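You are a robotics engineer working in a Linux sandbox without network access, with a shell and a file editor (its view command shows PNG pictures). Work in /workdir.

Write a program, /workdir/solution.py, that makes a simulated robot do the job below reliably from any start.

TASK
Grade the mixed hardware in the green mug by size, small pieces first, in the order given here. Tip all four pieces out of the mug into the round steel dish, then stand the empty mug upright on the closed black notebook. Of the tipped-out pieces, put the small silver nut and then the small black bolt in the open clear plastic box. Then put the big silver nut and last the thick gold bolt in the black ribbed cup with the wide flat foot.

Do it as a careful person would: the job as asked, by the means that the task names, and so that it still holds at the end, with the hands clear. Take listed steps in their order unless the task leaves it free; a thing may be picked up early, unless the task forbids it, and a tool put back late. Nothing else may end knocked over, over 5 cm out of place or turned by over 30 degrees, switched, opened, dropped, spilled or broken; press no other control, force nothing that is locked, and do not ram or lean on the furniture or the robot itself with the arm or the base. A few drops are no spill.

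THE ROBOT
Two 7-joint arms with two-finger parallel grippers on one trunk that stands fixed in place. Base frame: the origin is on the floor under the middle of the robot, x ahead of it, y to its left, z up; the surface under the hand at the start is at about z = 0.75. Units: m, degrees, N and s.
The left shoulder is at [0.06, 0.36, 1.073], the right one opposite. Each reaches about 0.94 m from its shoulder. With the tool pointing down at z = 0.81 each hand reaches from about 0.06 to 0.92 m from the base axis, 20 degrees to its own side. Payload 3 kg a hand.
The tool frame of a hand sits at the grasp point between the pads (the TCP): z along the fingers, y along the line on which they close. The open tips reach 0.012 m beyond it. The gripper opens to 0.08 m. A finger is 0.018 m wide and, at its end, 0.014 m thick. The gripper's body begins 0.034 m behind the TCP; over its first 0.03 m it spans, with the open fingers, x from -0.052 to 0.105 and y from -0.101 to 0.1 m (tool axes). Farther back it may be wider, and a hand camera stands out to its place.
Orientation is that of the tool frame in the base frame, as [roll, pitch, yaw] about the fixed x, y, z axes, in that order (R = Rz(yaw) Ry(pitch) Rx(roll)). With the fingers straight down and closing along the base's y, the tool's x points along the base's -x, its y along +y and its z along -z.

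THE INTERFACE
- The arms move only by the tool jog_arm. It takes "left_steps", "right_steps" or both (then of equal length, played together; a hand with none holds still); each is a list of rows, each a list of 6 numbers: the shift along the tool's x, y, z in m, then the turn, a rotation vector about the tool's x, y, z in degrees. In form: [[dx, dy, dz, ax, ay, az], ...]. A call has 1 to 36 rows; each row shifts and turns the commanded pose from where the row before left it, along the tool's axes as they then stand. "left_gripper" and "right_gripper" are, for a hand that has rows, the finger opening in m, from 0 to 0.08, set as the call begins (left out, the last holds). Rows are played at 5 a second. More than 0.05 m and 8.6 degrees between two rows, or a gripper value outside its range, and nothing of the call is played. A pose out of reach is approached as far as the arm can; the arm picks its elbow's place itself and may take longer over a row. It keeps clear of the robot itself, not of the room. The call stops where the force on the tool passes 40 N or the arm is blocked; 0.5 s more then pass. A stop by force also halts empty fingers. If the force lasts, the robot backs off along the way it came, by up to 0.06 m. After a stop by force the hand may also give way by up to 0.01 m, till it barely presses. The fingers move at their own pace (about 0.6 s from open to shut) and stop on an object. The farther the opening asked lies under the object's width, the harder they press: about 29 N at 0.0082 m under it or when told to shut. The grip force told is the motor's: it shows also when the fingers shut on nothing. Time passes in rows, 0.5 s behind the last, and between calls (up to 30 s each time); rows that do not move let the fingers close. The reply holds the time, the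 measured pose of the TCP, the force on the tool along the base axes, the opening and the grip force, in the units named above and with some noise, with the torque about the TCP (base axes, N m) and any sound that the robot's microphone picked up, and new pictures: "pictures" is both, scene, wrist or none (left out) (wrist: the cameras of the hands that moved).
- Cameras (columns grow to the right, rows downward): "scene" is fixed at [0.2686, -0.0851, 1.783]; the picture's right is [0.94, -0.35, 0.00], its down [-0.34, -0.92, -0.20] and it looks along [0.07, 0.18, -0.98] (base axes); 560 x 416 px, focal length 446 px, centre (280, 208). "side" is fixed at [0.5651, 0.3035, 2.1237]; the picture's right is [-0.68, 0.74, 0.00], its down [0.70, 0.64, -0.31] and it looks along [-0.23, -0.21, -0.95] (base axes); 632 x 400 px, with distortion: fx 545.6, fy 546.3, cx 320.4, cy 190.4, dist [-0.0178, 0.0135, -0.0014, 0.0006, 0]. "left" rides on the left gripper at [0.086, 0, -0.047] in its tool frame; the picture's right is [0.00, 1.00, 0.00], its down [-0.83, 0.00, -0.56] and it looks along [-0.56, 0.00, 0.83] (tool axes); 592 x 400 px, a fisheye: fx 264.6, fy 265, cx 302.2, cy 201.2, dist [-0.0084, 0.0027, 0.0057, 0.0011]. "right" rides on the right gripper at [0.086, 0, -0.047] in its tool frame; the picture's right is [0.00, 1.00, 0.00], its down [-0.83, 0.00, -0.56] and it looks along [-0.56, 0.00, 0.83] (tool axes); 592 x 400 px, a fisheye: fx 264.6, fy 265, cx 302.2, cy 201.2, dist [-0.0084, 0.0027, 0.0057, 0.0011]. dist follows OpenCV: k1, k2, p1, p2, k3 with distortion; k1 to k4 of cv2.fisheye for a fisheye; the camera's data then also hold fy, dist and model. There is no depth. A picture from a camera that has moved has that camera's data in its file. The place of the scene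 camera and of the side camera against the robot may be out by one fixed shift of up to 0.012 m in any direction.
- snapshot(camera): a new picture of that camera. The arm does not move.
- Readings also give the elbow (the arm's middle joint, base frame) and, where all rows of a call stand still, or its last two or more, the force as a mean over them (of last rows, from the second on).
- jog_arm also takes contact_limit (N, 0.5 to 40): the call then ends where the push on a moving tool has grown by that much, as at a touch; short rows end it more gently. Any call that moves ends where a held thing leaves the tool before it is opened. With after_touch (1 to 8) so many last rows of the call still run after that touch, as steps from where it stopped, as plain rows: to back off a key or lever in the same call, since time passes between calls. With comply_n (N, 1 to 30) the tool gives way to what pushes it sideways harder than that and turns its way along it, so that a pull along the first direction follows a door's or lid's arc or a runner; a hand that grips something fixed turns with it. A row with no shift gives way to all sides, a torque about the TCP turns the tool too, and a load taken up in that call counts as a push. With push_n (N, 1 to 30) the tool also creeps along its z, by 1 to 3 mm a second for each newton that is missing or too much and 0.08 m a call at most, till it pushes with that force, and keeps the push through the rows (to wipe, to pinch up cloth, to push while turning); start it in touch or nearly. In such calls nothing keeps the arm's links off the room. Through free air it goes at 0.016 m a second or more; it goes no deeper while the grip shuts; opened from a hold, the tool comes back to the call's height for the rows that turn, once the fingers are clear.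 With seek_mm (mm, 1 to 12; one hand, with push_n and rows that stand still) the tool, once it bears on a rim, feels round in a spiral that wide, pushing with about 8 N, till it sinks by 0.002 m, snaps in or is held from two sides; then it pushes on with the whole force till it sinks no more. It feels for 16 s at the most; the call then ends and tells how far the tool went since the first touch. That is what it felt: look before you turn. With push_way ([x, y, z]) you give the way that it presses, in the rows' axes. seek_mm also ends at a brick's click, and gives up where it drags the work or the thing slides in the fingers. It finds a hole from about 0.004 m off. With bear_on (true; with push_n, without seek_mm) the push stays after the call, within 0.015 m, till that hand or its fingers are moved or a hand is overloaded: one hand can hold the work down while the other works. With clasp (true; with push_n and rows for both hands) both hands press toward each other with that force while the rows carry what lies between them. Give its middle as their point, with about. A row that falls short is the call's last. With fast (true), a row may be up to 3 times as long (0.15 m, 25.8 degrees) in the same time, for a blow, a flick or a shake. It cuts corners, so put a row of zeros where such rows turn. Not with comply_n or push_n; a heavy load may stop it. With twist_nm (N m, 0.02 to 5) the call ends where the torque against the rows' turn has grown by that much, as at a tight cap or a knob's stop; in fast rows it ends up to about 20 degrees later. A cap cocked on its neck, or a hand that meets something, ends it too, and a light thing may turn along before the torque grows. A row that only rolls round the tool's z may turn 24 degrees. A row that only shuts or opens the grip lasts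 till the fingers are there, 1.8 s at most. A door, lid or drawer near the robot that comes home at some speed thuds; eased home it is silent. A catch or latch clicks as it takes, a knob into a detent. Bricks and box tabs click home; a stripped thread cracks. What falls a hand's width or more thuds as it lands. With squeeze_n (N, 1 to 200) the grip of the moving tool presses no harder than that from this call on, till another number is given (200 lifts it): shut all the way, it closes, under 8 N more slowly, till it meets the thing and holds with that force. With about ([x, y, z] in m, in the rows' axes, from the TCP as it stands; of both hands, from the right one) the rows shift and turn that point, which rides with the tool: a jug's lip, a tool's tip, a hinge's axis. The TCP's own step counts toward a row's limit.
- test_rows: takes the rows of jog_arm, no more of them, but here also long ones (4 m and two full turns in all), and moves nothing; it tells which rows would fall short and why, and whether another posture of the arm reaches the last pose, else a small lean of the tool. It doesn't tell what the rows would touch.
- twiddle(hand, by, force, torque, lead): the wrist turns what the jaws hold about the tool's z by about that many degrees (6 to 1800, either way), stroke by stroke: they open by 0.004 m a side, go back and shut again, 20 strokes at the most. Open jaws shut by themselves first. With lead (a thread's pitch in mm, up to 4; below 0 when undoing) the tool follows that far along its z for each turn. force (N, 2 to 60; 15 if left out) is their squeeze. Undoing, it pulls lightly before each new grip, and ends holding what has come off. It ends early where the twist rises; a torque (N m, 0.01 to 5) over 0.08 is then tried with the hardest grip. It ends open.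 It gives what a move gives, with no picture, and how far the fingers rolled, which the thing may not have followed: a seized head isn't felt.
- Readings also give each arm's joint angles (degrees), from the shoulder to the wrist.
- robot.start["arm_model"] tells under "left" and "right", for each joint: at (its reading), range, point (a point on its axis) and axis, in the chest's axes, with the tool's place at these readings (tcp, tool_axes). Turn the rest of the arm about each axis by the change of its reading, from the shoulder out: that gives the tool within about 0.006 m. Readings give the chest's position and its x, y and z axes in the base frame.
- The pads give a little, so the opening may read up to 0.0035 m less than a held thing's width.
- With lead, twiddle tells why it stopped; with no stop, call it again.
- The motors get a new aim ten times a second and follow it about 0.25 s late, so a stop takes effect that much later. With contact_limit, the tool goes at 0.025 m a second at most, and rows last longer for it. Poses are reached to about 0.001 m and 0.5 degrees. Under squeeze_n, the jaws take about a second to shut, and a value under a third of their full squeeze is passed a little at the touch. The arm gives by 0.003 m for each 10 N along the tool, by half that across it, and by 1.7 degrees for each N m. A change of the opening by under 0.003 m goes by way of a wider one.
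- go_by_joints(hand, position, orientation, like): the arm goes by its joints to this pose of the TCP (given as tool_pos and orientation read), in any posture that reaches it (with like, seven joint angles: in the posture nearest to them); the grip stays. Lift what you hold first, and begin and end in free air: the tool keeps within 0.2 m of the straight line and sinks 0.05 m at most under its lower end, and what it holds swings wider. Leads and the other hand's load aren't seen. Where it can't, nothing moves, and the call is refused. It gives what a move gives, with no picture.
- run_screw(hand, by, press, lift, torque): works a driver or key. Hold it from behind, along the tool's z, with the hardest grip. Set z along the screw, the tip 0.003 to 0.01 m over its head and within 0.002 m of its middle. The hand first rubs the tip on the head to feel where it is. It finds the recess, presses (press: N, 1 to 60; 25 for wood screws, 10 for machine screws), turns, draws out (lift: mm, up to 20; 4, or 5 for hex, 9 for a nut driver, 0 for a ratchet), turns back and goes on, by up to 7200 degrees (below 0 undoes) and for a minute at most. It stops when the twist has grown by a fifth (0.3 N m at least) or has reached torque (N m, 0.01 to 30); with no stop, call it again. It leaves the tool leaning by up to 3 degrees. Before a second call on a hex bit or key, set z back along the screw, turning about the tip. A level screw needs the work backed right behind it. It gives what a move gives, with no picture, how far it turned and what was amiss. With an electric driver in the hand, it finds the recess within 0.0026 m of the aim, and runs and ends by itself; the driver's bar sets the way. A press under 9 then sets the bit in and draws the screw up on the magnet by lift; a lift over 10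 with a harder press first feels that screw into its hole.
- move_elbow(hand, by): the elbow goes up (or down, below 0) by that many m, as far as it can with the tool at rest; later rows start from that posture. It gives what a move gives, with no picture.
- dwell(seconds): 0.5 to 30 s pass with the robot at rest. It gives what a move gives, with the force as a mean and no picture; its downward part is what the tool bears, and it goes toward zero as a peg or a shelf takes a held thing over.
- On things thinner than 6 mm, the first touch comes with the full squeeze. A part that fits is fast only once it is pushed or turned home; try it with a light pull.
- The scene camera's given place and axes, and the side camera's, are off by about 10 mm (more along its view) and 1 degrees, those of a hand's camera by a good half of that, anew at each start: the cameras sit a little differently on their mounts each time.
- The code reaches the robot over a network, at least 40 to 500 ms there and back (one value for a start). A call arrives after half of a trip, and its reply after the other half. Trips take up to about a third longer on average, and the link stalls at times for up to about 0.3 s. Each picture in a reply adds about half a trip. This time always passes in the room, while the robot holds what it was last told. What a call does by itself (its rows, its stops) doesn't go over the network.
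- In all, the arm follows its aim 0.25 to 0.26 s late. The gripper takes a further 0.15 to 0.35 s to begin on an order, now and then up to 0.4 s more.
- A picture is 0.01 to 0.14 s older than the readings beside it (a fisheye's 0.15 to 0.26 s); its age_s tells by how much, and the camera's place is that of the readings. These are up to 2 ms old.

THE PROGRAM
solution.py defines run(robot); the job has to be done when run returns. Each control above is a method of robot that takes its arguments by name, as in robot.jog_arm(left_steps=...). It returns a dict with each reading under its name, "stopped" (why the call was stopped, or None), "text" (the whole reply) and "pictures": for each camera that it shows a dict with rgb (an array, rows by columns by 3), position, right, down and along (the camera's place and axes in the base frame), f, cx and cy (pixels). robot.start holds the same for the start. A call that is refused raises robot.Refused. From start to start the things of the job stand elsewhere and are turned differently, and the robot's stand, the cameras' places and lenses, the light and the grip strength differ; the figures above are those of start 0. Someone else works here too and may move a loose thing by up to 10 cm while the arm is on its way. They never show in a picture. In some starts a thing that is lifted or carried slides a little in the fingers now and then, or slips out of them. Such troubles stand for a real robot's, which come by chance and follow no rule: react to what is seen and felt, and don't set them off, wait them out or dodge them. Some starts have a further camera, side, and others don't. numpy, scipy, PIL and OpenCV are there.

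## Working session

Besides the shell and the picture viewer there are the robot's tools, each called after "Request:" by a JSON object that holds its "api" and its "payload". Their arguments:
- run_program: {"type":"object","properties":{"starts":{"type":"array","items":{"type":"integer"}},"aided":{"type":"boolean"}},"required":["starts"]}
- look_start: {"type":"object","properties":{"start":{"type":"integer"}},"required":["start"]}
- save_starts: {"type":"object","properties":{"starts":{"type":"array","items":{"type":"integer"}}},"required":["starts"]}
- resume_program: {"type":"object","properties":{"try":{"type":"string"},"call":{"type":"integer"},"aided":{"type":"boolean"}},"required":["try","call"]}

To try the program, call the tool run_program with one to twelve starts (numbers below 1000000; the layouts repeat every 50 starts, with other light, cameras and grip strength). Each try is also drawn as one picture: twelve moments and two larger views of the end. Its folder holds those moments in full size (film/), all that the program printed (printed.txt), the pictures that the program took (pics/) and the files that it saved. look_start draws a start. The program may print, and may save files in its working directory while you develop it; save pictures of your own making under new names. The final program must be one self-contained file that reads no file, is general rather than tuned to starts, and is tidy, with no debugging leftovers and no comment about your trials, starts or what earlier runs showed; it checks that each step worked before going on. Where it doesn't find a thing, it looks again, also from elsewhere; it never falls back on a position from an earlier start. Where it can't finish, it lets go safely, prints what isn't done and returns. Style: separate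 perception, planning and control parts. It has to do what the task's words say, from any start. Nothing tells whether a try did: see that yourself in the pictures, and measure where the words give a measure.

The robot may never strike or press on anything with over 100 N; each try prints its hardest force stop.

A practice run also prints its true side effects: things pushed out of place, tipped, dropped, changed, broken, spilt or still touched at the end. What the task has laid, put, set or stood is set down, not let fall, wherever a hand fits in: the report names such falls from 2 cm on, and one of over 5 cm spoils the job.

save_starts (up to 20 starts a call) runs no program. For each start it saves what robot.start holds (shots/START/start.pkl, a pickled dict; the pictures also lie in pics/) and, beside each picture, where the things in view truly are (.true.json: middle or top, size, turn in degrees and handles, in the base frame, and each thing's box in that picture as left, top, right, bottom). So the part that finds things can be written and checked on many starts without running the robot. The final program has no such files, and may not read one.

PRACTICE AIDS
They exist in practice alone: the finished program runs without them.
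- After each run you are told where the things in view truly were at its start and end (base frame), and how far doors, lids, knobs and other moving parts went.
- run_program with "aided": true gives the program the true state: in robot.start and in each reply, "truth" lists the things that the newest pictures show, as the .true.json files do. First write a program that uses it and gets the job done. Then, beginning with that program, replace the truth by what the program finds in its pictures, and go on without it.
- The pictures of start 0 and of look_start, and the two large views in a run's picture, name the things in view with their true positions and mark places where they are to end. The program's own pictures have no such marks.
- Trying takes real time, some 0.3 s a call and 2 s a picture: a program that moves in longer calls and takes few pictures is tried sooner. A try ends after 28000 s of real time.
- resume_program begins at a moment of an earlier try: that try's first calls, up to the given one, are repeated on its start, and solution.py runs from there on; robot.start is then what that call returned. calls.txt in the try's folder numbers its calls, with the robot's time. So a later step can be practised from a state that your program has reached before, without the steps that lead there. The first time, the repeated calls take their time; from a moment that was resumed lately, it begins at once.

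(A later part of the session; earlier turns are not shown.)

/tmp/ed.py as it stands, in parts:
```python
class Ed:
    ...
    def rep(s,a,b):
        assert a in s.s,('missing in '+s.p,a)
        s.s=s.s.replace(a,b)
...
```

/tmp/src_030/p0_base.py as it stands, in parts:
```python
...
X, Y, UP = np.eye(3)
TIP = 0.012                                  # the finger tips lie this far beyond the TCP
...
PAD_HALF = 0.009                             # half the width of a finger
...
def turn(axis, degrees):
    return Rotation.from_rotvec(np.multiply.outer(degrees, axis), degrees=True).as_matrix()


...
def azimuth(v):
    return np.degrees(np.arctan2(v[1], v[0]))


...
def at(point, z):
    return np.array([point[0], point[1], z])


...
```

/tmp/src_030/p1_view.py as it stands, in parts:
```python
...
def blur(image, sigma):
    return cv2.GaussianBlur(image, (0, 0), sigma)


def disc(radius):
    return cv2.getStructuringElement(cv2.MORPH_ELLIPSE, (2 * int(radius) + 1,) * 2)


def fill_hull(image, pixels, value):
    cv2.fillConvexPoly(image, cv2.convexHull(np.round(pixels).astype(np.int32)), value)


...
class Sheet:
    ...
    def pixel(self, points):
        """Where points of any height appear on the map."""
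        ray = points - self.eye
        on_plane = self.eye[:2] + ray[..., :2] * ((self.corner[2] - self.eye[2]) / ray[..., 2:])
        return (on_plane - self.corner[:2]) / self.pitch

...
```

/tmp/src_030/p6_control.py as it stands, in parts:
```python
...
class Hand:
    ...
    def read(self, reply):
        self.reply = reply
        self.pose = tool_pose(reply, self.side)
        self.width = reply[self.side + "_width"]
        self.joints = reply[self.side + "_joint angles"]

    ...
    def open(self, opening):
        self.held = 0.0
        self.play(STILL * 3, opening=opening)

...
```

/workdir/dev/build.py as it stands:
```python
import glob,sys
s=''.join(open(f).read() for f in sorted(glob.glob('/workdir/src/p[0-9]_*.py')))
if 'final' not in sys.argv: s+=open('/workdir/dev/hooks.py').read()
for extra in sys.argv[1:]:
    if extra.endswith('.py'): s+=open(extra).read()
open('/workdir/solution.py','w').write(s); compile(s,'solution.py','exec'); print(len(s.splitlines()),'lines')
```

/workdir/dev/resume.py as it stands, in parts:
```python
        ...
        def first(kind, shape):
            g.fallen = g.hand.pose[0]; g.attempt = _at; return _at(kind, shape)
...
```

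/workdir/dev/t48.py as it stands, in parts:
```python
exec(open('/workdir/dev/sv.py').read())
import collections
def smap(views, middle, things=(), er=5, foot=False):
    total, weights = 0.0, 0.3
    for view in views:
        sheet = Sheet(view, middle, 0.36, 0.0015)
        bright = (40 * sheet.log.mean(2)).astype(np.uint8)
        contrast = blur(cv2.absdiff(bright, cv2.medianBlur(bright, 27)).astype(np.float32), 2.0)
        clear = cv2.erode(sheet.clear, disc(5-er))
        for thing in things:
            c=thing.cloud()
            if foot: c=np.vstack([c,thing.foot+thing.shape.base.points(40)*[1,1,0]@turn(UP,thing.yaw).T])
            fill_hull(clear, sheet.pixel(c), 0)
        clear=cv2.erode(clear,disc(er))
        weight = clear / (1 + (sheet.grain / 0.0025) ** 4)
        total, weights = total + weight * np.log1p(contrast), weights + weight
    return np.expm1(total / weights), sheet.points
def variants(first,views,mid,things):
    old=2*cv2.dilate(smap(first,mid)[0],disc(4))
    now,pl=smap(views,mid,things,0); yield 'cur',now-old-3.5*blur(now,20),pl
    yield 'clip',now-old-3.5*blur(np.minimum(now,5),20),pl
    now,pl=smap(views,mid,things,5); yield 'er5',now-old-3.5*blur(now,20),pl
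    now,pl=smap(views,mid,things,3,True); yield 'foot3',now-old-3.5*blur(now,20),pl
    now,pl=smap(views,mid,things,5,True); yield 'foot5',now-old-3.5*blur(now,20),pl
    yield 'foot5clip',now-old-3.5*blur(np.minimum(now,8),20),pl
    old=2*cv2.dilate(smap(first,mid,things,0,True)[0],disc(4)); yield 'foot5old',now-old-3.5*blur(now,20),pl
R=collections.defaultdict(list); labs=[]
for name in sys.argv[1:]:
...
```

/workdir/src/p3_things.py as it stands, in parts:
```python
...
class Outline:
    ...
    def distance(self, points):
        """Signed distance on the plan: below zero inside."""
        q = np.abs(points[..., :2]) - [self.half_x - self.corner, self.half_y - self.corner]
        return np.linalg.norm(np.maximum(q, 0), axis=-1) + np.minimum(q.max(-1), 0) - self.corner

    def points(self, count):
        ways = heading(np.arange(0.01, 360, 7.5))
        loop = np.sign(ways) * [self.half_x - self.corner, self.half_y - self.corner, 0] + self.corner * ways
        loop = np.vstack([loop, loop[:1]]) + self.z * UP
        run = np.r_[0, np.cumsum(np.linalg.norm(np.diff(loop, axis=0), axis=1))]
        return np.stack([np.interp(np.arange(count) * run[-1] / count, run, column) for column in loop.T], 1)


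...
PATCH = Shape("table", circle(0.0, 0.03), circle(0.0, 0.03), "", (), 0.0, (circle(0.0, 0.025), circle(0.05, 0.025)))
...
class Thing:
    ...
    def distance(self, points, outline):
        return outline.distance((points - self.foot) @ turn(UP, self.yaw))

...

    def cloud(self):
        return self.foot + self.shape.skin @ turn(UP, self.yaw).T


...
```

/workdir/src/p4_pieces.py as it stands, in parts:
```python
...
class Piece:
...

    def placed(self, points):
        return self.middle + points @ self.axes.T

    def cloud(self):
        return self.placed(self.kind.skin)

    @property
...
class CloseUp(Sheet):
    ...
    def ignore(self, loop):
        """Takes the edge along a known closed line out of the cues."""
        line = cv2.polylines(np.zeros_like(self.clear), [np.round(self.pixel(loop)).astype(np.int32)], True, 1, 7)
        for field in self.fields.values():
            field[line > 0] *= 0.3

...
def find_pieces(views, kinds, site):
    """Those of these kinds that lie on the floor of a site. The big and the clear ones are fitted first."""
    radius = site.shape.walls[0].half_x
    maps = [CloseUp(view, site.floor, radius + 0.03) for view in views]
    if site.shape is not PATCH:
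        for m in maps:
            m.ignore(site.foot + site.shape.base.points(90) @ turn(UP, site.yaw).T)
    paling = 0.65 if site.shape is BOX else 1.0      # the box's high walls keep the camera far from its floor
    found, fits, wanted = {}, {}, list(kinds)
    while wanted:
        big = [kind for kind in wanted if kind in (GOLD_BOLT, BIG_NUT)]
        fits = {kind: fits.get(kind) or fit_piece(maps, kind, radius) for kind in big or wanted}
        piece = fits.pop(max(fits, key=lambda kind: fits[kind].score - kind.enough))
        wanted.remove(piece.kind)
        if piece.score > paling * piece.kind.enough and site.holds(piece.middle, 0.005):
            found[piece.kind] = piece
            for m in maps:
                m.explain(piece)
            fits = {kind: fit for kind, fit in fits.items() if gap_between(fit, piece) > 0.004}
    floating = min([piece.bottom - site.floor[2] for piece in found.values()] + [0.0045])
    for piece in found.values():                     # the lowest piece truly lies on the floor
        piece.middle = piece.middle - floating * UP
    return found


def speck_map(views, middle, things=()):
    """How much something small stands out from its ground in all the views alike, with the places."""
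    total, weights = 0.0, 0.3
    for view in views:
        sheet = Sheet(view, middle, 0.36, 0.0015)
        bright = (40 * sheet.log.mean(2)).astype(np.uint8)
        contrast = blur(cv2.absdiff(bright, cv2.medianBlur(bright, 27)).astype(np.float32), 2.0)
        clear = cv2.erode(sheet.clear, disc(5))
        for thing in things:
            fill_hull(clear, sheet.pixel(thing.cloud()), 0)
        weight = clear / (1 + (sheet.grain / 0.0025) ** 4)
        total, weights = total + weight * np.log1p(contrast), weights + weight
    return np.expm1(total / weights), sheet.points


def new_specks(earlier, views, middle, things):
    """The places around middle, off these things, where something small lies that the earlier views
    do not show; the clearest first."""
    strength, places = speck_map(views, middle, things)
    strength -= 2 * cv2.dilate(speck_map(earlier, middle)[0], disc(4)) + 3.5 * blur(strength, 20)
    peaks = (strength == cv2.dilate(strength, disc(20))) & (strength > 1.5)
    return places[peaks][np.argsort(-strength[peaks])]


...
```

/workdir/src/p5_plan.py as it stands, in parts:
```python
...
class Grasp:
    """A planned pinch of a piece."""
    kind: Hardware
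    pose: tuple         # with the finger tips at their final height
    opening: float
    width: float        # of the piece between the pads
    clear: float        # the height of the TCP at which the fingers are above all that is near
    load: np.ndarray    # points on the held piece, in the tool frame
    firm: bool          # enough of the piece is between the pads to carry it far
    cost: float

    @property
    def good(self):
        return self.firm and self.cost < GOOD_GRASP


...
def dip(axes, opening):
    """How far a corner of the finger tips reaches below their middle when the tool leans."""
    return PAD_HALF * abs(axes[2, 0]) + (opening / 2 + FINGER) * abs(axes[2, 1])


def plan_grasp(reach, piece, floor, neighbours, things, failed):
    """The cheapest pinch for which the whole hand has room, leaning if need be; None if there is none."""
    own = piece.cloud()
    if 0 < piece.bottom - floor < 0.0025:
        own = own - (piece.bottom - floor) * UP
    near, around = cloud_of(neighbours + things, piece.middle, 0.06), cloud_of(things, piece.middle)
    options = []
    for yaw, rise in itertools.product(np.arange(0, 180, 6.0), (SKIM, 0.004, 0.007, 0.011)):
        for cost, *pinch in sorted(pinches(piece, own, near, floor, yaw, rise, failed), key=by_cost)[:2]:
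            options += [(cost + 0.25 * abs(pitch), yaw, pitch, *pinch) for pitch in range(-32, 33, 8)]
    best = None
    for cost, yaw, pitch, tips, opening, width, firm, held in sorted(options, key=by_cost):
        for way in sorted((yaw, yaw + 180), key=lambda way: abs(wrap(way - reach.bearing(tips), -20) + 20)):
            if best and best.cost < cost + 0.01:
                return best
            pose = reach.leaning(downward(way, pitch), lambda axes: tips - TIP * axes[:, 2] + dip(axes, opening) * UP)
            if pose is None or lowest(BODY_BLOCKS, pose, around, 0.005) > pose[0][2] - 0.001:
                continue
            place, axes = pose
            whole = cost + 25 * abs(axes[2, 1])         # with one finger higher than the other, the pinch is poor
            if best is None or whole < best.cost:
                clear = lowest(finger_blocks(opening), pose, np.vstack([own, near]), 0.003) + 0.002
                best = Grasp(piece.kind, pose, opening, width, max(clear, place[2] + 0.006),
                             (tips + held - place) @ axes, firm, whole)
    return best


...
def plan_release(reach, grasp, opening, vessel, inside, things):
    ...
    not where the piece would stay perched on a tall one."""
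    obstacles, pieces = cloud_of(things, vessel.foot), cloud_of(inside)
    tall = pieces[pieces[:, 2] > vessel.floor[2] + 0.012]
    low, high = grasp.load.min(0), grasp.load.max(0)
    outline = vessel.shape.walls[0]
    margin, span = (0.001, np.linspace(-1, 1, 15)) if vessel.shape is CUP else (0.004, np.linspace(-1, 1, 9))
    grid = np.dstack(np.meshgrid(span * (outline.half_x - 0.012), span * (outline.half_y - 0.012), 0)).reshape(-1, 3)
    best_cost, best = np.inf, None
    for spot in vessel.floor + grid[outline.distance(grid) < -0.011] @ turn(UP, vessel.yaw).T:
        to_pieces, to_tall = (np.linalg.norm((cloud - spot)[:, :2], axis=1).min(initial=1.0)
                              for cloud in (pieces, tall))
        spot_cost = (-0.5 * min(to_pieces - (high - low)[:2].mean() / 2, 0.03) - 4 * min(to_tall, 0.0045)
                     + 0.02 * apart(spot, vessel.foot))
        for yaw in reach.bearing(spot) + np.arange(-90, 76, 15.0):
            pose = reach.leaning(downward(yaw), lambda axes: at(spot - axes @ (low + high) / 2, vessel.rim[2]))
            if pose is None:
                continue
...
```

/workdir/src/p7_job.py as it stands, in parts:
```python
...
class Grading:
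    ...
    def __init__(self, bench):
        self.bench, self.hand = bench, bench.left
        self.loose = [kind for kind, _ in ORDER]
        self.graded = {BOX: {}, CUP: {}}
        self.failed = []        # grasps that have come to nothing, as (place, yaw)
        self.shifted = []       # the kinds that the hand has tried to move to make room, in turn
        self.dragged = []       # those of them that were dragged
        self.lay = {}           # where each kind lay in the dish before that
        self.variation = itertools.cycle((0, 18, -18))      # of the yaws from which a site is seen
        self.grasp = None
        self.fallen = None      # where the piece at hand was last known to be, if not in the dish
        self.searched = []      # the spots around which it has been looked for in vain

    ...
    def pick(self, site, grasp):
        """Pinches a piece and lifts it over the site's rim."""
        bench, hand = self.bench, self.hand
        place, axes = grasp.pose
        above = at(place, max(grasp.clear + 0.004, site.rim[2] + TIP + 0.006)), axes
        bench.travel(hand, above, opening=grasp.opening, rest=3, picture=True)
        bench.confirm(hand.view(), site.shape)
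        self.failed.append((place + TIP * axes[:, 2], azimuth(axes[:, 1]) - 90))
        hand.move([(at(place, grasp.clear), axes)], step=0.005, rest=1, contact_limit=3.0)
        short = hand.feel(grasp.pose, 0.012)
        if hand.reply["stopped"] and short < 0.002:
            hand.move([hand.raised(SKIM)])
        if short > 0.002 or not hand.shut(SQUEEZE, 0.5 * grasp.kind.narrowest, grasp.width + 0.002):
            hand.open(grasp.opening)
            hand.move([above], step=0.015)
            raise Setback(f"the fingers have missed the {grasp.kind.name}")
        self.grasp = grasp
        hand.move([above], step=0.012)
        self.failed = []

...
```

```bash
cd /workdir && cat > /tmp/e2.py <<'EOF'
import sys; sys.path.insert(0,'/workdir/dev')
from ed import Ed
with Ed('src/p3_things.py') as e:
    e.rep('''    def cloud(self):
        return self.foot + self.shape.skin @ turn(UP, self.yaw).T
''','''    def placed(self, points):
        return self.foot + points @ turn(UP, self.yaw).T

    def cloud(self):
        return self.placed(self.shape.skin)
''')
with Ed('src/p4_pieces.py') as e:
    e.rep('''m.ignore(site.foot + site.shape.base.points(90) @ turn(UP, site.yaw).T)''','''m.ignore(site.placed(site.shape.base.points(90)))''')
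    e.rep('''def speck_map(views, middle, things=()):
    """How much something small stands out from its ground in all the views alike, with the places."""
''','''def speck_map(views, middle, things):
    """How much something small stands out from its ground, off these things and in all the views alike;
    with the places."""
''')
    e.rep('''        clear = cv2.erode(sheet.clear, disc(5))
        for thing in things:
            fill_hull(clear, sheet.pixel(thing.cloud()), 0)
        weight = clear / (1 + (sheet.grain / 0.0025) ** 4)
''','''        for thing in things:
            footprint = thing.placed(thing.shape.base.points(40) * [1, 1, 0])
            fill_hull(sheet.clear, sheet.pixel(np.vstack([thing.cloud(), footprint])), 0)
        weight = cv2.erode(sheet.clear, disc(5)) / (1 + (sheet.grain / 0.0025) ** 4)
''')
    e.rep('''    """The places around middle, off these things, where something small lies that the earlier views
    do not show; the clearest first."""''','''    """The places around middle where something small lies that the earlier views do not show, the
    clearest first."""''')
    e.rep('speck_map(earlier, middle)[0]','speck_map(earlier, middle, things)[0]')
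with Ed('src/p5_plan.py') as e:
    e.rep('''    pose: tuple         # with the finger tips at their final height
''','''    aim: tuple          # the place of the pinch and its yaw
    pose: tuple         # with the finger tips at their final height
''')
    e.rep('''def plan_grasp(reach''','''def pinch_place(tips, opening, axes):
    """The TCP for a pinch at tips. The more the fingers lean, the more they pinch with their low corners."""
    to_corner = -np.sign(axes[2, 0]) * min(3 * axes[2, 0] ** 2, 0.85) * PAD_HALF * at(axes[:, 0], 0)
    return tips - to_corner - TIP * axes[:, 2] + dip(axes, opening) * UP


def plan_grasp(reach''')
    e.rep('''lambda axes: tips - TIP * axes[:, 2] + dip(axes, opening) * UP)''','''functools.partial(pinch_place, tips, opening))''')
    e.rep('''Grasp(piece.kind, pose, opening, width, max(clear, place[2] + 0.006),''','''Grasp(piece.kind, (tips, yaw), pose, opening, width, max(clear, place[2] + 0.006),''')
    e.rep('''    for spot in vessel.floor + grid[outline.distance(grid) < -0.011] @ turn(UP, vessel.yaw).T:''','''    for spot in vessel.placed(grid[outline.distance(grid) < -0.011] + outline.z * UP):''')
with Ed('src/p7_job.py') as e:
    e.rep('''self.failed.append((place + TIP * axes[:, 2], azimuth(axes[:, 1]) - 90))''','''self.failed.append(grasp.aim)''')
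    e.rep('''# grasps that have come to nothing, as (place, yaw)''','''# the aims of the grasps that have come to nothing''')
EOF
python3 /tmp/e2.py && python3 - <<'EOF'
s=open('/workdir/dev/t48.py').read()
i=s.index('def variants'); j=s.index('R=collections')
s=s[:i]+'''def variants(first,views,mid,things):
    now,pl=speck_map(views,mid,things); yield 'new',now-2*cv2.dilate(speck_map(first,mid,things)[0],disc(4))-3.5*blur(now,20),pl
'''+s[j:]
open('/workdir/dev/t49.py','w').write(s)
EOF
awk 'length>120' src/p*.py; OMP_NUM_THREADS=1 timeout 560 python3 dev/t49.py $(ls runs | grep -E '^03[1-4]')
```

```text
new        56 first 49 top3 52 false/scan 1.4 missed ['282:144', '282:144', '310:50', '330:55']
```

```bash
cd /workdir && python3 dev/build.py
```

```text
1800 lines
```

Request:
{"api": "run_program", "payload": {"starts": [351,354,357,362,365,369,373,376,379,384,386,389], "aided": true}}

```text
start 351: the program ran to its end; ended at 425 s after 112 calls; force stops 0; side effects: none; picture: runs/035_start351/film.png
truly, at the start (base frame, m): mug middle [0.35, -0.248, 0.797], turned -90.0 degrees; steel parts dish middle [0.338, -0.016, 0.771], turned 34.0 degrees; notebook middle [0.622, -0.145, 0.756], turned -13.0 degrees; spares box middle [0.336, 0.389, 0.78], turned -31.0 degrees; short five-millimetre bolt middle [0.331, -0.239, 0.76], turned -85.0 degrees; ten-millimetre nut middle [0.346, -0.212, 0.761], turned -90.0 degrees; ribbed end cap middle [0.745, 0.218, 0.762], turned 31.0 degrees; short eight-millimetre bolt middle [0.371, -0.234, 0.762], turned -90.0 degrees; vented controller lid middle [0.559, 0.278, 0.784], turned -61.0 degrees; black controller box middle [0.566, 0.281, 0.766], turned -69.0 degrees; big silver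 bolt middle [0.55, -0.35, 0.771], turned -78.0 degrees; big silver nut middle [0.55, -0.35, 0.765], turned -78.0 degrees; yellow bolt middle [0.515, -0.29, 0.768], turned -78.0 degrees; yellow nut middle [0.515, -0.29, 0.764], turned -78.0 degrees; green circuit board middle [0.63, -0.45, 0.76], turned -82.0 degrees; soldering iron middle [0.644, -0.565, 0.793], turned -90.0 degrees
truly, at the end (base frame, m): mug middle [0.616, -0.147, 0.81], turned -134.0 degrees; steel parts dish middle [0.338, -0.016, 0.771], turned 34.0 degrees; notebook middle [0.622, -0.145, 0.756], turned -13.0 degrees; spares box middle [0.336, 0.389, 0.78], turned -31.0 degrees; ten-millimetre nut middle [0.746, 0.218, 0.762], turned 170.0 degrees; ribbed end cap middle [0.745, 0.218, 0.762], turned 31.0 degrees; short eight-millimetre bolt middle [0.744, 0.231, 0.759], turned 173.0 degrees; soldering iron middle [0.644, -0.565, 0.793], turned -90.0 degrees; big silver bolt middle [0.55, -0.35, 0.771], turned -78.0 degrees; big silver nut middle [0.55, -0.35, 0.765], turned -78.0 degrees; yellow bolt middle [0.515, -0.29, 0.768], turned -78.0 degrees; yellow nut middle [0.515, -0.29, 0.764], turned -78.0 degrees; green circuit board middle [0.63, -0.45, 0.76], turned -82.0 degrees; soldering iron cord middle [0.581, -0.651, 0.757]; vented controller lid middle [0.559, 0.278, 0.784], turned -61.0 degrees; soldering iron rest middle [0.65, -0.565, 0.778], turned -90.0 degrees
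truly, parts that move: touch pad slides from 0 (shut) to 1 (open) mm: -0 at the start, -0 to -0 on the way, -0 at the end; controller power button slides from 0 (shut) to 2 (open) mm: -0 at the start, -0 to -0 on the way, -0 at the end

start 354: the program ran to its end; ended at 453 s after 123 calls; force stops 0; side effects: none; picture: runs/035_start354/film.png
truly, at the start (base frame, m): mug middle [0.35, -0.198, 0.797], turned -90.0 degrees; steel parts dish middle [0.403, 0.142, 0.771], turned -82.0 degrees; notebook middle [0.582, -0.081, 0.756], turned -171.0 degrees; six-millimetre nut middle [0.348, -0.198, 0.759], turned -90.0 degrees; spares box middle [0.372, 0.341, 0.78], turned 75.0 degrees; short five-millimetre bolt middle [0.331, -0.189, 0.76], turned -85.0 degrees; ten-millimetre nut middle [0.346, -0.162, 0.761], turned -90.0 degrees; ribbed end cap middle [0.584, 0.192, 0.762], turned -22.0 degrees; short eight-millimetre bolt middle [0.371, -0.184, 0.762], turned -90.0 degrees; yellow bolt middle [0.515, -0.24, 0.768], turned -78.0 degrees; yellow nut middle [0.515, -0.24, 0.764], turned -78.0 degrees; big silver bolt middle [0.55, -0.3, 0.771], turned -78.0 degrees; big silver nut middle [0.55, -0.3, 0.765], turned -78.0 degrees; green circuit board middle [0.63, -0.4, 0.76], turned -82.0 degrees; vented controller lid middle [0.559, 0.328, 0.784], turned -61.0 degrees; medium spanner middle [0.75, -0.13, 0.754], turned -90.0 degrees
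truly, at the end (base frame, m): mug middle [0.572, -0.092, 0.81], turned -133.0 degrees; steel parts dish middle [0.403, 0.142, 0.771], turned -82.0 degrees; notebook middle [0.582, -0.081, 0.756], turned -171.0 degrees; six-millimetre nut middle [0.382, 0.363, 0.756], turned 63.0 degrees; spares box middle [0.372, 0.341, 0.78], turned 75.0 degrees; short five-millimetre bolt middle [0.375, 0.306, 0.757], turned -125.0 degrees; ten-millimetre nut middle [0.583, 0.194, 0.758], turned 106.0 degrees; ribbed end cap middle [0.584, 0.192, 0.762], turned -22.0 degrees; short eight-millimetre bolt middle [0.585, 0.193, 0.766], turned 163.0 degrees; soldering iron middle [0.644, -0.515, 0.793], turned -90.0 degrees; vented controller lid middle [0.559, 0.328, 0.784], turned -61.0 degrees; soldering iron cord middle [0.581, -0.601, 0.757]; black controller box middle [0.566, 0.331, 0.766], turned -69.0 degrees; big silver bolt middle [0.55, -0.3, 0.771], turned -78.0 degrees; big silver nut middle [0.55, -0.3, 0.765], turned -78.0 degrees; long six-millimetre bolt middle [0.646, 0.512, 0.754], turned 110.0 degrees
truly, parts that move: touch pad slides from 0 (shut) to 1 (open) mm: -0 at the start, -0 to -0 on the way, -0 at the end; controller power button slides from 0 (shut) to 2 (open) mm: -0 at the start, -0 to -0 on the way, -0 at the end
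283 the big silver nut is not in the black cup: the fingers have missed the big silver nut; trying again

start 357: the program ran to its end; ended at 533 s after 154 calls; force stops 0; side effects: none; picture: runs/035_start357/film.png
truly, at the start (base frame, m): mug middle [0.35, -0.248, 0.797], turned -90.0 degrees; steel parts dish middle [0.317, -0.054, 0.771], turned -124.0 degrees; notebook middle [0.587, -0.151, 0.756], turned -82.0 degrees; spares box middle [0.325, 0.25, 0.78], turned -124.0 degrees; short five-millimetre bolt middle [0.331, -0.239, 0.76], turned -85.0 degrees; ten-millimetre nut middle [0.346, -0.212, 0.761], turned -90.0 degrees; ribbed end cap middle [0.686, 0.034, 0.762], turned -4.0 degrees; short eight-millimetre bolt middle [0.371, -0.234, 0.762], turned -90.0 degrees; big silver bolt middle [0.55, -0.35, 0.771], turned -78.0 degrees; big silver nut middle [0.55, -0.35, 0.765], turned -78.0 degrees; yellow bolt middle [0.515, -0.29, 0.768], turned -78.0 degrees; yellow nut middle [0.515, -0.29, 0.764], turned -78.0 degrees; green circuit board middle [0.63, -0.45, 0.76], turned -82.0 degrees; soldering iron middle [0.644, -0.565, 0.793], turned -90.0 degrees; soldering iron rest middle [0.65, -0.565, 0.778], turned -90.0 degrees; soldering iron cord middle [0.581, -0.651, 0.757]
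truly, at the end (base frame, m): mug middle [0.573, -0.161, 0.81], turned -137.0 degrees; steel parts dish middle [0.32, -0.053, 0.771], turned -126.0 degrees; notebook middle [0.587, -0.151, 0.756], turned -82.0 degrees; spares box middle [0.325, 0.25, 0.78], turned -124.0 degrees; ten-millimetre nut middle [0.688, 0.034, 0.758], turned 152.0 degrees; ribbed end cap middle [0.686, 0.034, 0.762], turned -4.0 degrees; short eight-millimetre bolt middle [0.688, 0.032, 0.766], turned 152.0 degrees; soldering iron middle [0.644, -0.565, 0.793], turned -90.0 degrees; big silver bolt middle [0.55, -0.35, 0.771], turned -78.0 degrees; big silver nut middle [0.55, -0.35, 0.765], turned -78.0 degrees; controller power button middle [0.528, 0.31, 0.768], slid to -0.0 (shut 0.0, open 0.002); yellow bolt middle [0.515, -0.29, 0.768], turned -78.0 degrees; yellow nut middle [0.515, -0.29, 0.764], turned -78.0 degrees; green circuit board middle [0.63, -0.45, 0.76], turned -82.0 degrees; soldering iron cord middle [0.581, -0.651, 0.757]; vented controller lid middle [0.559, 0.278, 0.784], turned -61.0 degrees
truly, parts that move: controller power button slides from 0 (shut) to 2 (open) mm: -0 at the start, -0 to -0 on the way, -0 at the end; touch pad slides from 0 (shut) to 1 (open) mm: -0 at the start, -0 to -0 on the way, -0 at the end
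151 the small silver nut is not in the clear box: the fingers have missed the big silver nut; trying again

start 362: the program ran to its end; ended at 59 s after 10 calls; force stops 0; side effects: none; picture: runs/035_start362/film.png
truly, at the start (base frame, m): mug middle [0.35, -0.298, 0.797], turned -90.0 degrees; steel parts dish middle [0.308, -0.096, 0.771], turned -143.0 degrees; notebook middle [0.6, -0.201, 0.756], turned 77.0 degrees; six-millimetre nut middle [0.348, -0.298, 0.759], turned -90.0 degrees; spares box middle [0.303, 0.219, 0.78], turned -129.0 degrees; ten-millimetre nut middle [0.346, -0.262, 0.761], turned -90.0 degrees; ribbed end cap middle [0.491, 0.055, 0.762], turned -126.0 degrees; short eight-millimetre bolt middle [0.371, -0.284, 0.762], turned -90.0 degrees; yellow bolt middle [0.515, -0.34, 0.768], turned -78.0 degrees; yellow nut middle [0.515, -0.34, 0.764], turned -78.0 degrees; big silver bolt middle [0.55, -0.4, 0.771], turned -78.0 degrees; big silver nut middle [0.55, -0.4, 0.765], turned -78.0 degrees; vented controller lid middle [0.559, 0.228, 0.784], turned -61.0 degrees
truly, at the end (base frame, m): mug middle [0.35, -0.298, 0.797], turned -90.0 degrees; steel parts dish middle [0.308, -0.096, 0.771], turned -143.0 degrees; notebook middle [0.6, -0.201, 0.756], turned 77.0 degrees; six-millimetre nut middle [0.348, -0.298, 0.759], turned -90.0 degrees; spares box middle [0.303, 0.219, 0.78], turned -129.0 degrees; ten-millimetre nut middle [0.346, -0.262, 0.761], turned -90.0 degrees; ribbed end cap middle [0.491, 0.055, 0.762], turned -126.0 degrees; short eight-millimetre bolt middle [0.371, -0.284, 0.762], turned -90.0 degrees; big silver bolt middle [0.55, -0.4, 0.771], turned -78.0 degrees;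 big silver nut middle [0.55, -0.4, 0.765], turned -78.0 degrees; yellow bolt middle [0.515, -0.34, 0.768], turned -78.0 degrees; yellow nut middle [0.515, -0.34, 0.764], turned -78.0 degrees; soldering iron middle [0.644, -0.615, 0.793], turned -90.0 degrees; green circuit board middle [0.63, -0.5, 0.76], turned -82.0 degrees; soldering iron cord middle [0.581, -0.701, 0.757]; soldering iron rest middle [0.65, -0.615, 0.778], turned -90.0 degrees
truly, parts that move: controller power button slides from 0 (shut) to 2 (open) mm: -0 at the start, -0 to -0 on the way, -0 at the end; touch pad slides from 0 (shut) to 1 (open) mm: -0 at the start, -0 to -0 on the way, -0 at the end
54 Stopped: the arm has fallen short. Not done: tip the pieces into the dish and stand the mug on the notebook; put the small silver nut in the clear box; put the small black bolt in the clear box; put the big silver nut in the black cup; put the thick gold bolt in the black cup.

start 365: the program ran to its end; ended at 488 s after 132 calls; force stops 0; side effects: none; picture: runs/035_start365/film.png
truly, at the start (base frame, m): mug middle [0.35, -0.248, 0.797], turned -90.0 degrees; steel parts dish middle [0.305, -0.047, 0.771], turned 125.0 degrees; notebook middle [0.564, -0.034, 0.756], turned 5.0 degrees; spares box middle [0.358, 0.298, 0.78], turned 133.0 degrees; short five-millimetre bolt middle [0.331, -0.239, 0.76], turned -85.0 degrees; ten-millimetre nut middle [0.346, -0.212, 0.761], turned -90.0 degrees; ribbed end cap middle [0.746, 0.044, 0.762], turned 103.0 degrees; short eight-millimetre bolt middle [0.371, -0.234, 0.762], turned -90.0 degrees; big silver bolt middle [0.55, -0.35, 0.771], turned -78.0 degrees; big silver nut middle [0.55, -0.35, 0.765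], turned -78.0 degrees; yellow bolt middle [0.515, -0.29, 0.768], turned -78.0 degrees; yellow nut middle [0.515, -0.29, 0.764], turned -78.0 degrees; vented controller lid middle [0.559, 0.278, 0.784], turned -61.0 degrees; green circuit board middle [0.63, -0.45, 0.76], turned -82.0 degrees; soldering iron middle [0.644, -0.565, 0.793], turned -90.0 degrees; black controller box middle [0.566, 0.281, 0.766], turned -69.0 degrees
truly, at the end (base frame, m): mug middle [0.558, -0.047, 0.81], turned -127.0 degrees; steel parts dish middle [0.305, -0.047, 0.771], turned 125.0 degrees; notebook middle [0.564, -0.034, 0.756], turned 5.0 degrees; spares box middle [0.358, 0.298, 0.78], turned 133.0 degrees; ten-millimetre nut middle [0.745, 0.044, 0.758], turned 155.0 degrees; ribbed end cap middle [0.746, 0.044, 0.762], turned 103.0 degrees; short eight-millimetre bolt middle [0.749, 0.044, 0.766], turned 156.0 degrees; soldering iron middle [0.644, -0.565, 0.793], turned -90.0 degrees; big silver bolt middle [0.55, -0.35, 0.771], turned -78.0 degrees; big silver nut middle [0.55, -0.35, 0.765], turned -78.0 degrees; yellow bolt middle [0.515, -0.29, 0.768], turned -78.0 degrees; yellow nut middle [0.515, -0.29, 0.764], turned -78.0 degrees; green circuit board middle [0.63, -0.45, 0.76], turned -82.0 degrees; soldering iron cord middle [0.581, -0.651, 0.757]; vented controller lid middle [0.559, 0.278, 0.784], turned -61.0 degrees; long six-millimetre bolt middle [0.645, 0.463, 0.754], turned 110.0 degrees
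truly, parts that move: controller power button slides from 0 (shut) to 2 (open) mm: -0 at the start, -0 to -0 on the way, -0 at the end; touch pad slides from 0 (shut) to 1 (open) mm: -0 at the start, -0 to -0 on the way, -0 at the end
263 the small black bolt is not in the clear box: the fingers have missed the small black bolt; trying again

start 369: the program ran to its end; ended at 366 s after 98 calls; force stops 0; side effects: none; picture: runs/035_start369/film.png
truly, at the start (base frame, m): mug middle [0.35, -0.248, 0.797], turned -90.0 degrees; steel parts dish middle [0.303, -0.065, 0.771], turned -15.0 degrees; notebook middle [0.602, -0.118, 0.756], turned 177.0 degrees; six-millimetre nut middle [0.348, -0.248, 0.759], turned -90.0 degrees; spares box middle [0.329, 0.296, 0.78], turned 61.0 degrees; short five-millimetre bolt middle [0.331, -0.239, 0.76], turned -85.0 degrees; ten-millimetre nut middle [0.346, -0.212, 0.761], turned -90.0 degrees; ribbed end cap middle [0.509, 0.075, 0.762], turned 80.0 degrees; short eight-millimetre bolt middle [0.371, -0.234, 0.762], turned -90.0 degrees; yellow bolt middle [0.515, -0.29, 0.768], turned -78.0 degrees; yellow nut middle [0.515, -0.29, 0.764], turned -78.0 degrees; big silver bolt middle [0.55, -0.35, 0.771], turned -78.0 degrees; big silver nut middle [0.55, -0.35, 0.765], turned -78.0 degrees; green circuit board middle [0.63, -0.45, 0.76], turned -82.0 degrees; vented controller lid middle [0.559, 0.278, 0.784], turned -61.0 degrees; soldering iron middle [0.644, -0.565, 0.793], turned -90.0 degrees
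truly, at the end (base frame, m): mug middle [0.586, -0.125, 0.81], turned -138.0 degrees; steel parts dish middle [0.303, -0.065, 0.771], turned -15.0 degrees; notebook middle [0.602, -0.118, 0.756], turned 177.0 degrees; spares box middle [0.329, 0.296, 0.78], turned 61.0 degrees; short five-millimetre bolt middle [0.34, 0.32, 0.757], turned -11.0 degrees; ten-millimetre nut middle [0.51, 0.074, 0.758], turned 28.0 degrees; ribbed end cap middle [0.509, 0.075, 0.762], turned 80.0 degrees; short eight-millimetre bolt middle [0.505, 0.093, 0.772], turned -63.0 degrees; soldering iron middle [0.644, -0.565, 0.793], turned -90.0 degrees; big silver bolt middle [0.55, -0.35, 0.771], turned -78.0 degrees; big silver nut middle [0.55, -0.35, 0.765], turned -78.0 degrees; yellow bolt middle [0.515, -0.29, 0.768], turned -78.0 degrees; yellow nut middle [0.515, -0.29, 0.764], turned -78.0 degrees; green circuit board middle [0.63, -0.45, 0.76], turned -82.0 degrees; soldering iron cord middle [0.581, -0.651, 0.757]; vented controller lid middle [0.559, 0.278, 0.784], turned -61.0 degrees
truly, parts that move: touch pad slides from 0 (shut) to 1 (open) mm: -0 at the start, -0 to -0 on the way, -0 at the end; controller power button slides from 0 (shut) to 2 (open) mm: -0 at the start, -0 to -0 on the way, -0 at the end

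start 373: the program ran to its end; ended at 484 s after 132 calls; force stops 0; side effects: none; picture: runs/035_start373/film.png
truly, at the start (base frame, m): mug middle [0.35, -0.248, 0.797], turned -90.0 degrees; steel parts dish middle [0.36, -0.084, 0.771], turned -178.0 degrees; notebook middle [0.575, -0.111, 0.756], turned 99.0 degrees; spares box middle [0.312, 0.312, 0.78], turned -166.0 degrees; short five-millimetre bolt middle [0.331, -0.239, 0.76], turned -85.0 degrees; ten-millimetre nut middle [0.346, -0.212, 0.761], turned -90.0 degrees; ribbed end cap middle [0.535, 0.094, 0.762], turned 0.0 degrees; short eight-millimetre bolt middle [0.371, -0.234, 0.762], turned -90.0 degrees; yellow bolt middle [0.515, -0.29, 0.768], turned -78.0 degrees; yellow nut middle [0.515, -0.29, 0.764], turned -78.0 degrees; big silver bolt middle [0.55, -0.35, 0.771], turned -78.0 degrees; big silver nut middle [0.55, -0.35, 0.765], turned -78.0 degrees; vented controller lid middle [0.559, 0.278, 0.784], turned -61.0 degrees; black controller box middle [0.566, 0.281, 0.766], turned -69.0 degrees; green circuit board middle [0.63, -0.45, 0.76], turned -82.0 degrees; soldering iron middle [0.644, -0.565, 0.793], turned -90.0 degrees
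truly, at the end (base frame, m): mug middle [0.564, -0.122, 0.81], turned -135.0 degrees; steel parts dish middle [0.36, -0.084, 0.771], turned -178.0 degrees; notebook middle [0.575, -0.111, 0.756], turned 98.0 degrees; six-millimetre nut middle [0.333, 0.323, 0.759], turned -126.0 degrees; spares box middle [0.312, 0.312, 0.78], turned -166.0 degrees; short five-millimetre bolt middle [0.258, 0.308, 0.757], turned -57.0 degrees; ten-millimetre nut middle [0.535, 0.096, 0.762], turned -26.0 degrees; ribbed end cap middle [0.535, 0.094, 0.762], turned 0.0 degrees; short eight-millimetre bolt middle [0.527, 0.088, 0.759], turned 146.0 degrees; soldering iron middle [0.644, -0.565, 0.793], turned -90.0 degrees; big silver bolt middle [0.55, -0.35, 0.771], turned -78.0 degrees; big silver nut middle [0.55, -0.35, 0.765], turned -78.0 degrees; yellow bolt middle [0.515, -0.29, 0.768], turned -78.0 degrees; yellow nut middle [0.515, -0.29, 0.764], turned -78.0 degrees; green circuit board middle [0.63, -0.45, 0.76], turned -82.0 degrees; soldering iron cord middle [0.581, -0.651, 0.757]
truly, parts that move: touch pad slides from 0 (shut) to 1 (open) mm: -0 at the start, -0 to -0 on the way, -0 at the end; controller power button slides from 0 (shut) to 2 (open) mm: -0 at the start, -0 to -0 on the way, -0 at the end
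263 the small black bolt is not in the clear box: the fingers have missed the small black bolt; trying again

start 376: the program ran to its end; ended at 244 s after 59 calls; force stops 0; side effects: mug tipped; picture: runs/035_start376/film.png
truly, at the start (base frame, m): mug middle [0.4, -0.298, 0.797], turned -90.0 degrees; steel parts dish middle [0.364, -0.051, 0.771], turned -156.0 degrees; notebook middle [0.625, -0.197, 0.756], turned 87.0 degrees; spares box middle [0.434, 0.285, 0.78], turned -82.0 degrees; ten-millimetre nut middle [0.396, -0.262, 0.761], turned -90.0 degrees; ribbed end cap middle [0.802, 0.148, 0.762], turned 88.0 degrees; short eight-millimetre bolt middle [0.421, -0.284, 0.762], turned -90.0 degrees; big silver bolt middle [0.6, -0.4, 0.771], turned -78.0 degrees; big silver nut middle [0.6, -0.4, 0.765], turned -78.0 degrees; yellow bolt middle [0.565, -0.34, 0.768], turned -78.0 degrees; soldering iron middle [0.694, -0.615, 0.793], turned -90.0 degrees; green circuit board middle [0.68, -0.5, 0.76], turned -82.0 degrees
truly, at the end (base frame, m): mug middle [0.647, -0.225, 0.794], turned -177.0 degrees; steel parts dish middle [0.364, -0.051, 0.771], turned -157.0 degrees; notebook middle [0.625, -0.197, 0.756], turned 87.0 degrees; spares box middle [0.434, 0.285, 0.78], turned -82.0 degrees; ribbed end cap middle [0.802, 0.148, 0.762], turned 88.0 degrees; short eight-millimetre bolt middle [0.663, -0.219, 0.773], turned -95.0 degrees; big silver bolt middle [0.6, -0.4, 0.771], turned -78.0 degrees; big silver nut middle [0.6, -0.4, 0.765], turned -78.0 degrees; yellow bolt middle [0.565, -0.34, 0.768], turned -78.0 degrees; soldering iron middle [0.694, -0.615, 0.793], turned -90.0 degrees; green circuit board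 middle [0.68, -0.5, 0.76], turned -82.0 degrees
truly, parts that move: controller power button slides from 0 (shut) to 2 (open) mm: -0 at the start, -0 to -0 on the way, -0 at the end; touch pad slides from 0 (shut) to 1 (open) mm: -0 at the start, -0 to -0 on the way, -0 at the end
126 the mug does not stand empty on the notebook: the green mug has moved; trying again
147 the mug does not stand empty on the notebook: the green mug has moved; trying again
165 the mug does not stand empty on the notebook: the green mug has moved; trying again
182 the mug does not stand empty on the notebook: the green mug has moved; trying again
202 the mug does not stand empty on the notebook: the green mug has moved; trying again
218 the mug does not stand empty on the notebook: the green mug has moved; trying again
239 the mug does not stand empty on the notebook: the green mug has moved; trying again
239 Stopped: the mug does not stand empty on the notebook. Not done: tip the pieces into the dish and stand the mug on the notebook; put the small silver nut in the clear box; put the small black bolt in the clear box; put the big silver nut in the black cup; put the thick gold bolt in the black cup.

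start 379: the program ran to its end; ended at 608 s after 157 calls; force stops 0; side effects: none; picture: runs/035_start379/film.png
truly, at the start (base frame, m): mug middle [0.35, -0.198, 0.797], turned -90.0 degrees; steel parts dish middle [0.335, -0.002, 0.771], turned 120.0 degrees; notebook middle [0.581, -0.059, 0.756], turned -164.0 degrees; spares box middle [0.36, 0.331, 0.78], turned -95.0 degrees; short five-millimetre bolt middle [0.331, -0.189, 0.76], turned -85.0 degrees; ten-millimetre nut middle [0.346, -0.162, 0.761], turned -90.0 degrees; ribbed end cap middle [0.529, 0.166, 0.762], turned 129.0 degrees; short eight-millimetre bolt middle [0.371, -0.184, 0.762], turned -90.0 degrees; big silver bolt middle [0.55, -0.3, 0.771], turned -78.0 degrees; big silver nut middle [0.55, -0.3, 0.765], turned -78.0 degrees; yellow bolt middle [0.515, -0.24, 0.768], turned -78.0 degrees; yellow nut middle [0.515, -0.24, 0.764], turned -78.0 degrees; green circuit board middle [0.63, -0.4, 0.76], turned -82.0 degrees; soldering iron middle [0.644, -0.515, 0.793], turned -90.0 degrees; vented controller lid middle [0.559, 0.328, 0.784], turned -61.0 degrees; black controller box middle [0.566, 0.331, 0.766], turned -69.0 degrees
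truly, at the end (base frame, m): mug middle [0.571, -0.068, 0.81], turned -130.0 degrees; steel parts dish middle [0.334, -0.004, 0.771], turned 119.0 degrees; notebook middle [0.581, -0.059, 0.756], turned -164.0 degrees; six-millimetre nut middle [0.356, 0.319, 0.756], turned 171.0 degrees; spares box middle [0.36, 0.331, 0.78], turned -95.0 degrees; short five-millimetre bolt middle [0.358, 0.347, 0.757], turned 38.0 degrees; ten-millimetre nut middle [0.527, 0.166, 0.758], turned 98.0 degrees; ribbed end cap middle [0.529, 0.166, 0.762], turned 129.0 degrees; short eight-millimetre bolt middle [0.526, 0.165, 0.766], turned -22.0 degrees; soldering iron middle [0.644, -0.515, 0.793], turned -90.0 degrees; vented controller lid middle [0.559, 0.328, 0.784], turned -61.0 degrees; soldering iron cord middle [0.581, -0.601, 0.757]; black controller box middle [0.566, 0.331, 0.766], turned -69.0 degrees; big silver bolt middle [0.55, -0.3, 0.771], turned -78.0 degrees; big silver nut middle [0.55, -0.3, 0.765], turned -78.0 degrees; green circuit board middle [0.63, -0.4, 0.76], turned -82.0 degrees
truly, parts that move: controller power button slides from 0 (shut) to 2 (open) mm: -0 at the start, -0 to -0 on the way, -0 at the end
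264 the small silver nut is not in the clear box: the fingers have missed the small silver nut; trying again
300 the small silver nut is not in the clear box: the fingers have missed the small silver nut; trying again

start 384: the program ran to its end; ended at 467 s after 126 calls; force stops 0; side effects: none; picture: runs/035_start384/film.png
truly, at the start (base frame, m): mug middle [0.4, -0.298, 0.797], turned -90.0 degrees; steel parts dish middle [0.445, -0.024, 0.771], turned 0.0 degrees; notebook middle [0.68, -0.165, 0.756], turned 3.0 degrees; six-millimetre nut middle [0.398, -0.298, 0.759], turned -90.0 degrees; spares box middle [0.384, 0.343, 0.78], turned -97.0 degrees; short five-millimetre bolt middle [0.381, -0.289, 0.76], turned -85.0 degrees; ten-millimetre nut middle [0.396, -0.262, 0.761], turned -90.0 degrees; ribbed end cap middle [0.702, 0.113, 0.762], turned -110.0 degrees; short eight-millimetre bolt middle [0.421, -0.284, 0.762], turned -90.0 degrees; yellow bolt middle [0.565, -0.34, 0.768], turned -78.0 degrees; yellow nut middle [0.565, -0.34, 0.764], turned -78.0 degrees; big silver bolt middle [0.6, -0.4, 0.771], turned -78.0 degrees; big silver nut middle [0.6, -0.4, 0.765], turned -78.0 degrees; green circuit board middle [0.68, -0.5, 0.76], turned -82.0 degrees; vented controller lid middle [0.609, 0.228, 0.784], turned -61.0 degrees; soldering iron middle [0.694, -0.615, 0.793], turned -90.0 degrees
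truly, at the end (base frame, m): mug middle [0.668, -0.176, 0.81], turned -140.0 degrees; steel parts dish middle [0.445, -0.024, 0.771], turned 0.0 degrees; notebook middle [0.68, -0.165, 0.756], turned 3.0 degrees; six-millimetre nut middle [0.381, 0.345, 0.759], turned -84.0 degrees; spares box middle [0.384, 0.343, 0.78], turned -97.0 degrees; short five-millimetre bolt middle [0.398, 0.318, 0.757], turned 110.0 degrees; ten-millimetre nut middle [0.702, 0.112, 0.758], turned 39.0 degrees; ribbed end cap middle [0.702, 0.113, 0.762], turned -110.0 degrees; short eight-millimetre bolt middle [0.703, 0.113, 0.766], turned 159.0 degrees; big silver bolt middle [0.6, -0.4, 0.771], turned -78.0 degrees; big silver nut middle [0.6, -0.4, 0.765], turned -78.0 degrees; yellow bolt middle [0.565, -0.34, 0.768], turned -78.0 degrees; soldering iron middle [0.694, -0.615, 0.793], turned -90.0 degrees; green circuit board middle [0.68, -0.5, 0.76], turned -82.0 degrees
truly, parts that move: controller power button slides from 0 (shut) to 2 (open) mm: -0 at the start, -0 to -0 on the way, -0 at the end; touch pad slides from 0 (shut) to 1 (open) mm: -0 at the start, -0 to -0 on the way, -0 at the end

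start 386: the program ran to its end; ended at 463 s after 126 calls; force stops 0; side effects: none; picture: runs/035_start386/film.png
truly, at the start (base frame, m): mug middle [0.4, -0.198, 0.797], turned -90.0 degrees; steel parts dish middle [0.382, -0.033, 0.771], turned 165.0 degrees; notebook middle [0.635, -0.105, 0.756], turned 102.0 degrees; spares box middle [0.335, 0.362, 0.78], turned 156.0 degrees; short five-millimetre bolt middle [0.381, -0.189, 0.76], turned -85.0 degrees; ten-millimetre nut middle [0.396, -0.162, 0.761], turned -90.0 degrees; ribbed end cap middle [0.782, 0.139, 0.762], turned 85.0 degrees; short eight-millimetre bolt middle [0.421, -0.184, 0.762], turned -90.0 degrees; vented controller lid middle [0.609, 0.328, 0.784], turned -61.0 degrees; black controller box middle [0.616, 0.331, 0.766], turned -69.0 degrees; yellow bolt middle [0.565, -0.24, 0.768], turned -78.0 degrees; yellow nut middle [0.565, -0.24, 0.764], turned -78.0 degrees; big silver bolt middle [0.6, -0.3, 0.771], turned -78.0 degrees; big silver nut middle [0.6, -0.3, 0.765], turned -78.0 degrees
truly, at the end (base frame, m): mug middle [0.622, -0.116, 0.81], turned -132.0 degrees; steel parts dish middle [0.382, -0.033, 0.771], turned 165.0 degrees; notebook middle [0.635, -0.105, 0.756], turned 102.0 degrees; six-millimetre nut middle [0.342, 0.33, 0.756], turned 177.0 degrees; spares box middle [0.335, 0.362, 0.78], turned 156.0 degrees; short five-millimetre bolt middle [0.293, 0.368, 0.757], turned 11.0 degrees; ten-millimetre nut middle [0.783, 0.142, 0.758], turned 43.0 degrees; ribbed end cap middle [0.782, 0.139, 0.762], turned 85.0 degrees; short eight-millimetre bolt middle [0.783, 0.141, 0.766], turned 163.0 degrees; soldering iron middle [0.694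, -0.515, 0.793], turned -90.0 degrees; vented controller lid middle [0.609, 0.328, 0.784], turned -61.0 degrees; soldering iron cord middle [0.631, -0.601, 0.757]; big silver bolt middle [0.6, -0.3, 0.771], turned -78.0 degrees; big silver nut middle [0.6, -0.3, 0.765], turned -78.0 degrees; black controller box middle [0.616, 0.331, 0.766], turned -69.0 degrees
truly, parts that move: touch pad slides from 0 (shut) to 1 (open) mm: -0 at the start, -0 to -0 on the way, -0 at the end; controller power button slides from 0 (shut) to 2 (open) mm: -0 at the start, -0 to -0 on the way, -0 at the end; ctrl key slides from 0 (shut) to 1 (open) mm: -0 at the start, -0 to -0 on the way, -0 at the end

start 389: the program ran to its end; ended at 520 s after 136 calls; force stops 0; side effects: none; picture: runs/035_start389/film.png
truly, at the start (base frame, m): mug middle [0.35, -0.248, 0.797], turned -90.0 degrees; steel parts dish middle [0.338, -0.027, 0.771], turned 111.0 degrees; notebook middle [0.608, -0.15, 0.756], turned -6.0 degrees; spares box middle [0.379, 0.392, 0.78], turned -21.0 degrees; short five-millimetre bolt middle [0.331, -0.239, 0.76], turned -85.0 degrees; ten-millimetre nut middle [0.346, -0.212, 0.761], turned -90.0 degrees; ribbed end cap middle [0.497, 0.068, 0.762], turned 101.0 degrees; short eight-millimetre bolt middle [0.371, -0.234, 0.762], turned -90.0 degrees; big silver bolt middle [0.55, -0.35, 0.771], turned -78.0 degrees; big silver nut middle [0.55, -0.35, 0.765], turned -78.0 degrees; yellow bolt middle [0.515, -0.29, 0.768], turned -78.0 degrees; green circuit board middle [0.63, -0.45, 0.76], turned -82.0 degrees; soldering iron middle [0.644, -0.565, 0.793], turned -90.0 degrees
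truly, at the end (base frame, m): mug middle [0.595, -0.16, 0.81], turned -138.0 degrees; steel parts dish middle [0.338, -0.027, 0.771], turned 112.0 degrees; notebook middle [0.608, -0.15, 0.756], turned -6.0 degrees; spares box middle [0.379, 0.392, 0.78], turned -21.0 degrees; ten-millimetre nut middle [0.496, 0.068, 0.762], turned -27.0 degrees; ribbed end cap middle [0.496, 0.067, 0.762], turned 101.0 degrees; short eight-millimetre bolt middle [0.494, 0.057, 0.76], turned 176.0 degrees; soldering iron middle [0.644, -0.565, 0.793], turned -90.0 degrees; big silver bolt middle [0.55, -0.35, 0.771], turned -78.0 degrees; big silver nut middle [0.55, -0.35, 0.765], turned -78.0 degrees; yellow bolt middle [0.515, -0.29, 0.768], turned -78.0 degrees; yellow nut middle [0.515, -0.29, 0.764], turned -78.0 degrees; green circuit board middle [0.63, -0.45, 0.76], turned -82.0 degrees; soldering iron cord middle [0.581, -0.651, 0.757]; vented controller lid middle [0.559, 0.278, 0.784], turned -61.0 degrees; long six-millimetre bolt middle [0.646, 0.462, 0.754], turned 110.0 degrees
truly, parts that move: touch pad slides from 0 (shut) to 1 (open) mm: -0 at the start, -0 to -0 on the way, -0 at the end; controller power button slides from 0 (shut) to 2 (open) mm: -0 at the start, -0 to -0 on the way, -0 at the end
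348 the big silver nut is not in the black cup: the fingers have missed the big silver nut; trying again
```

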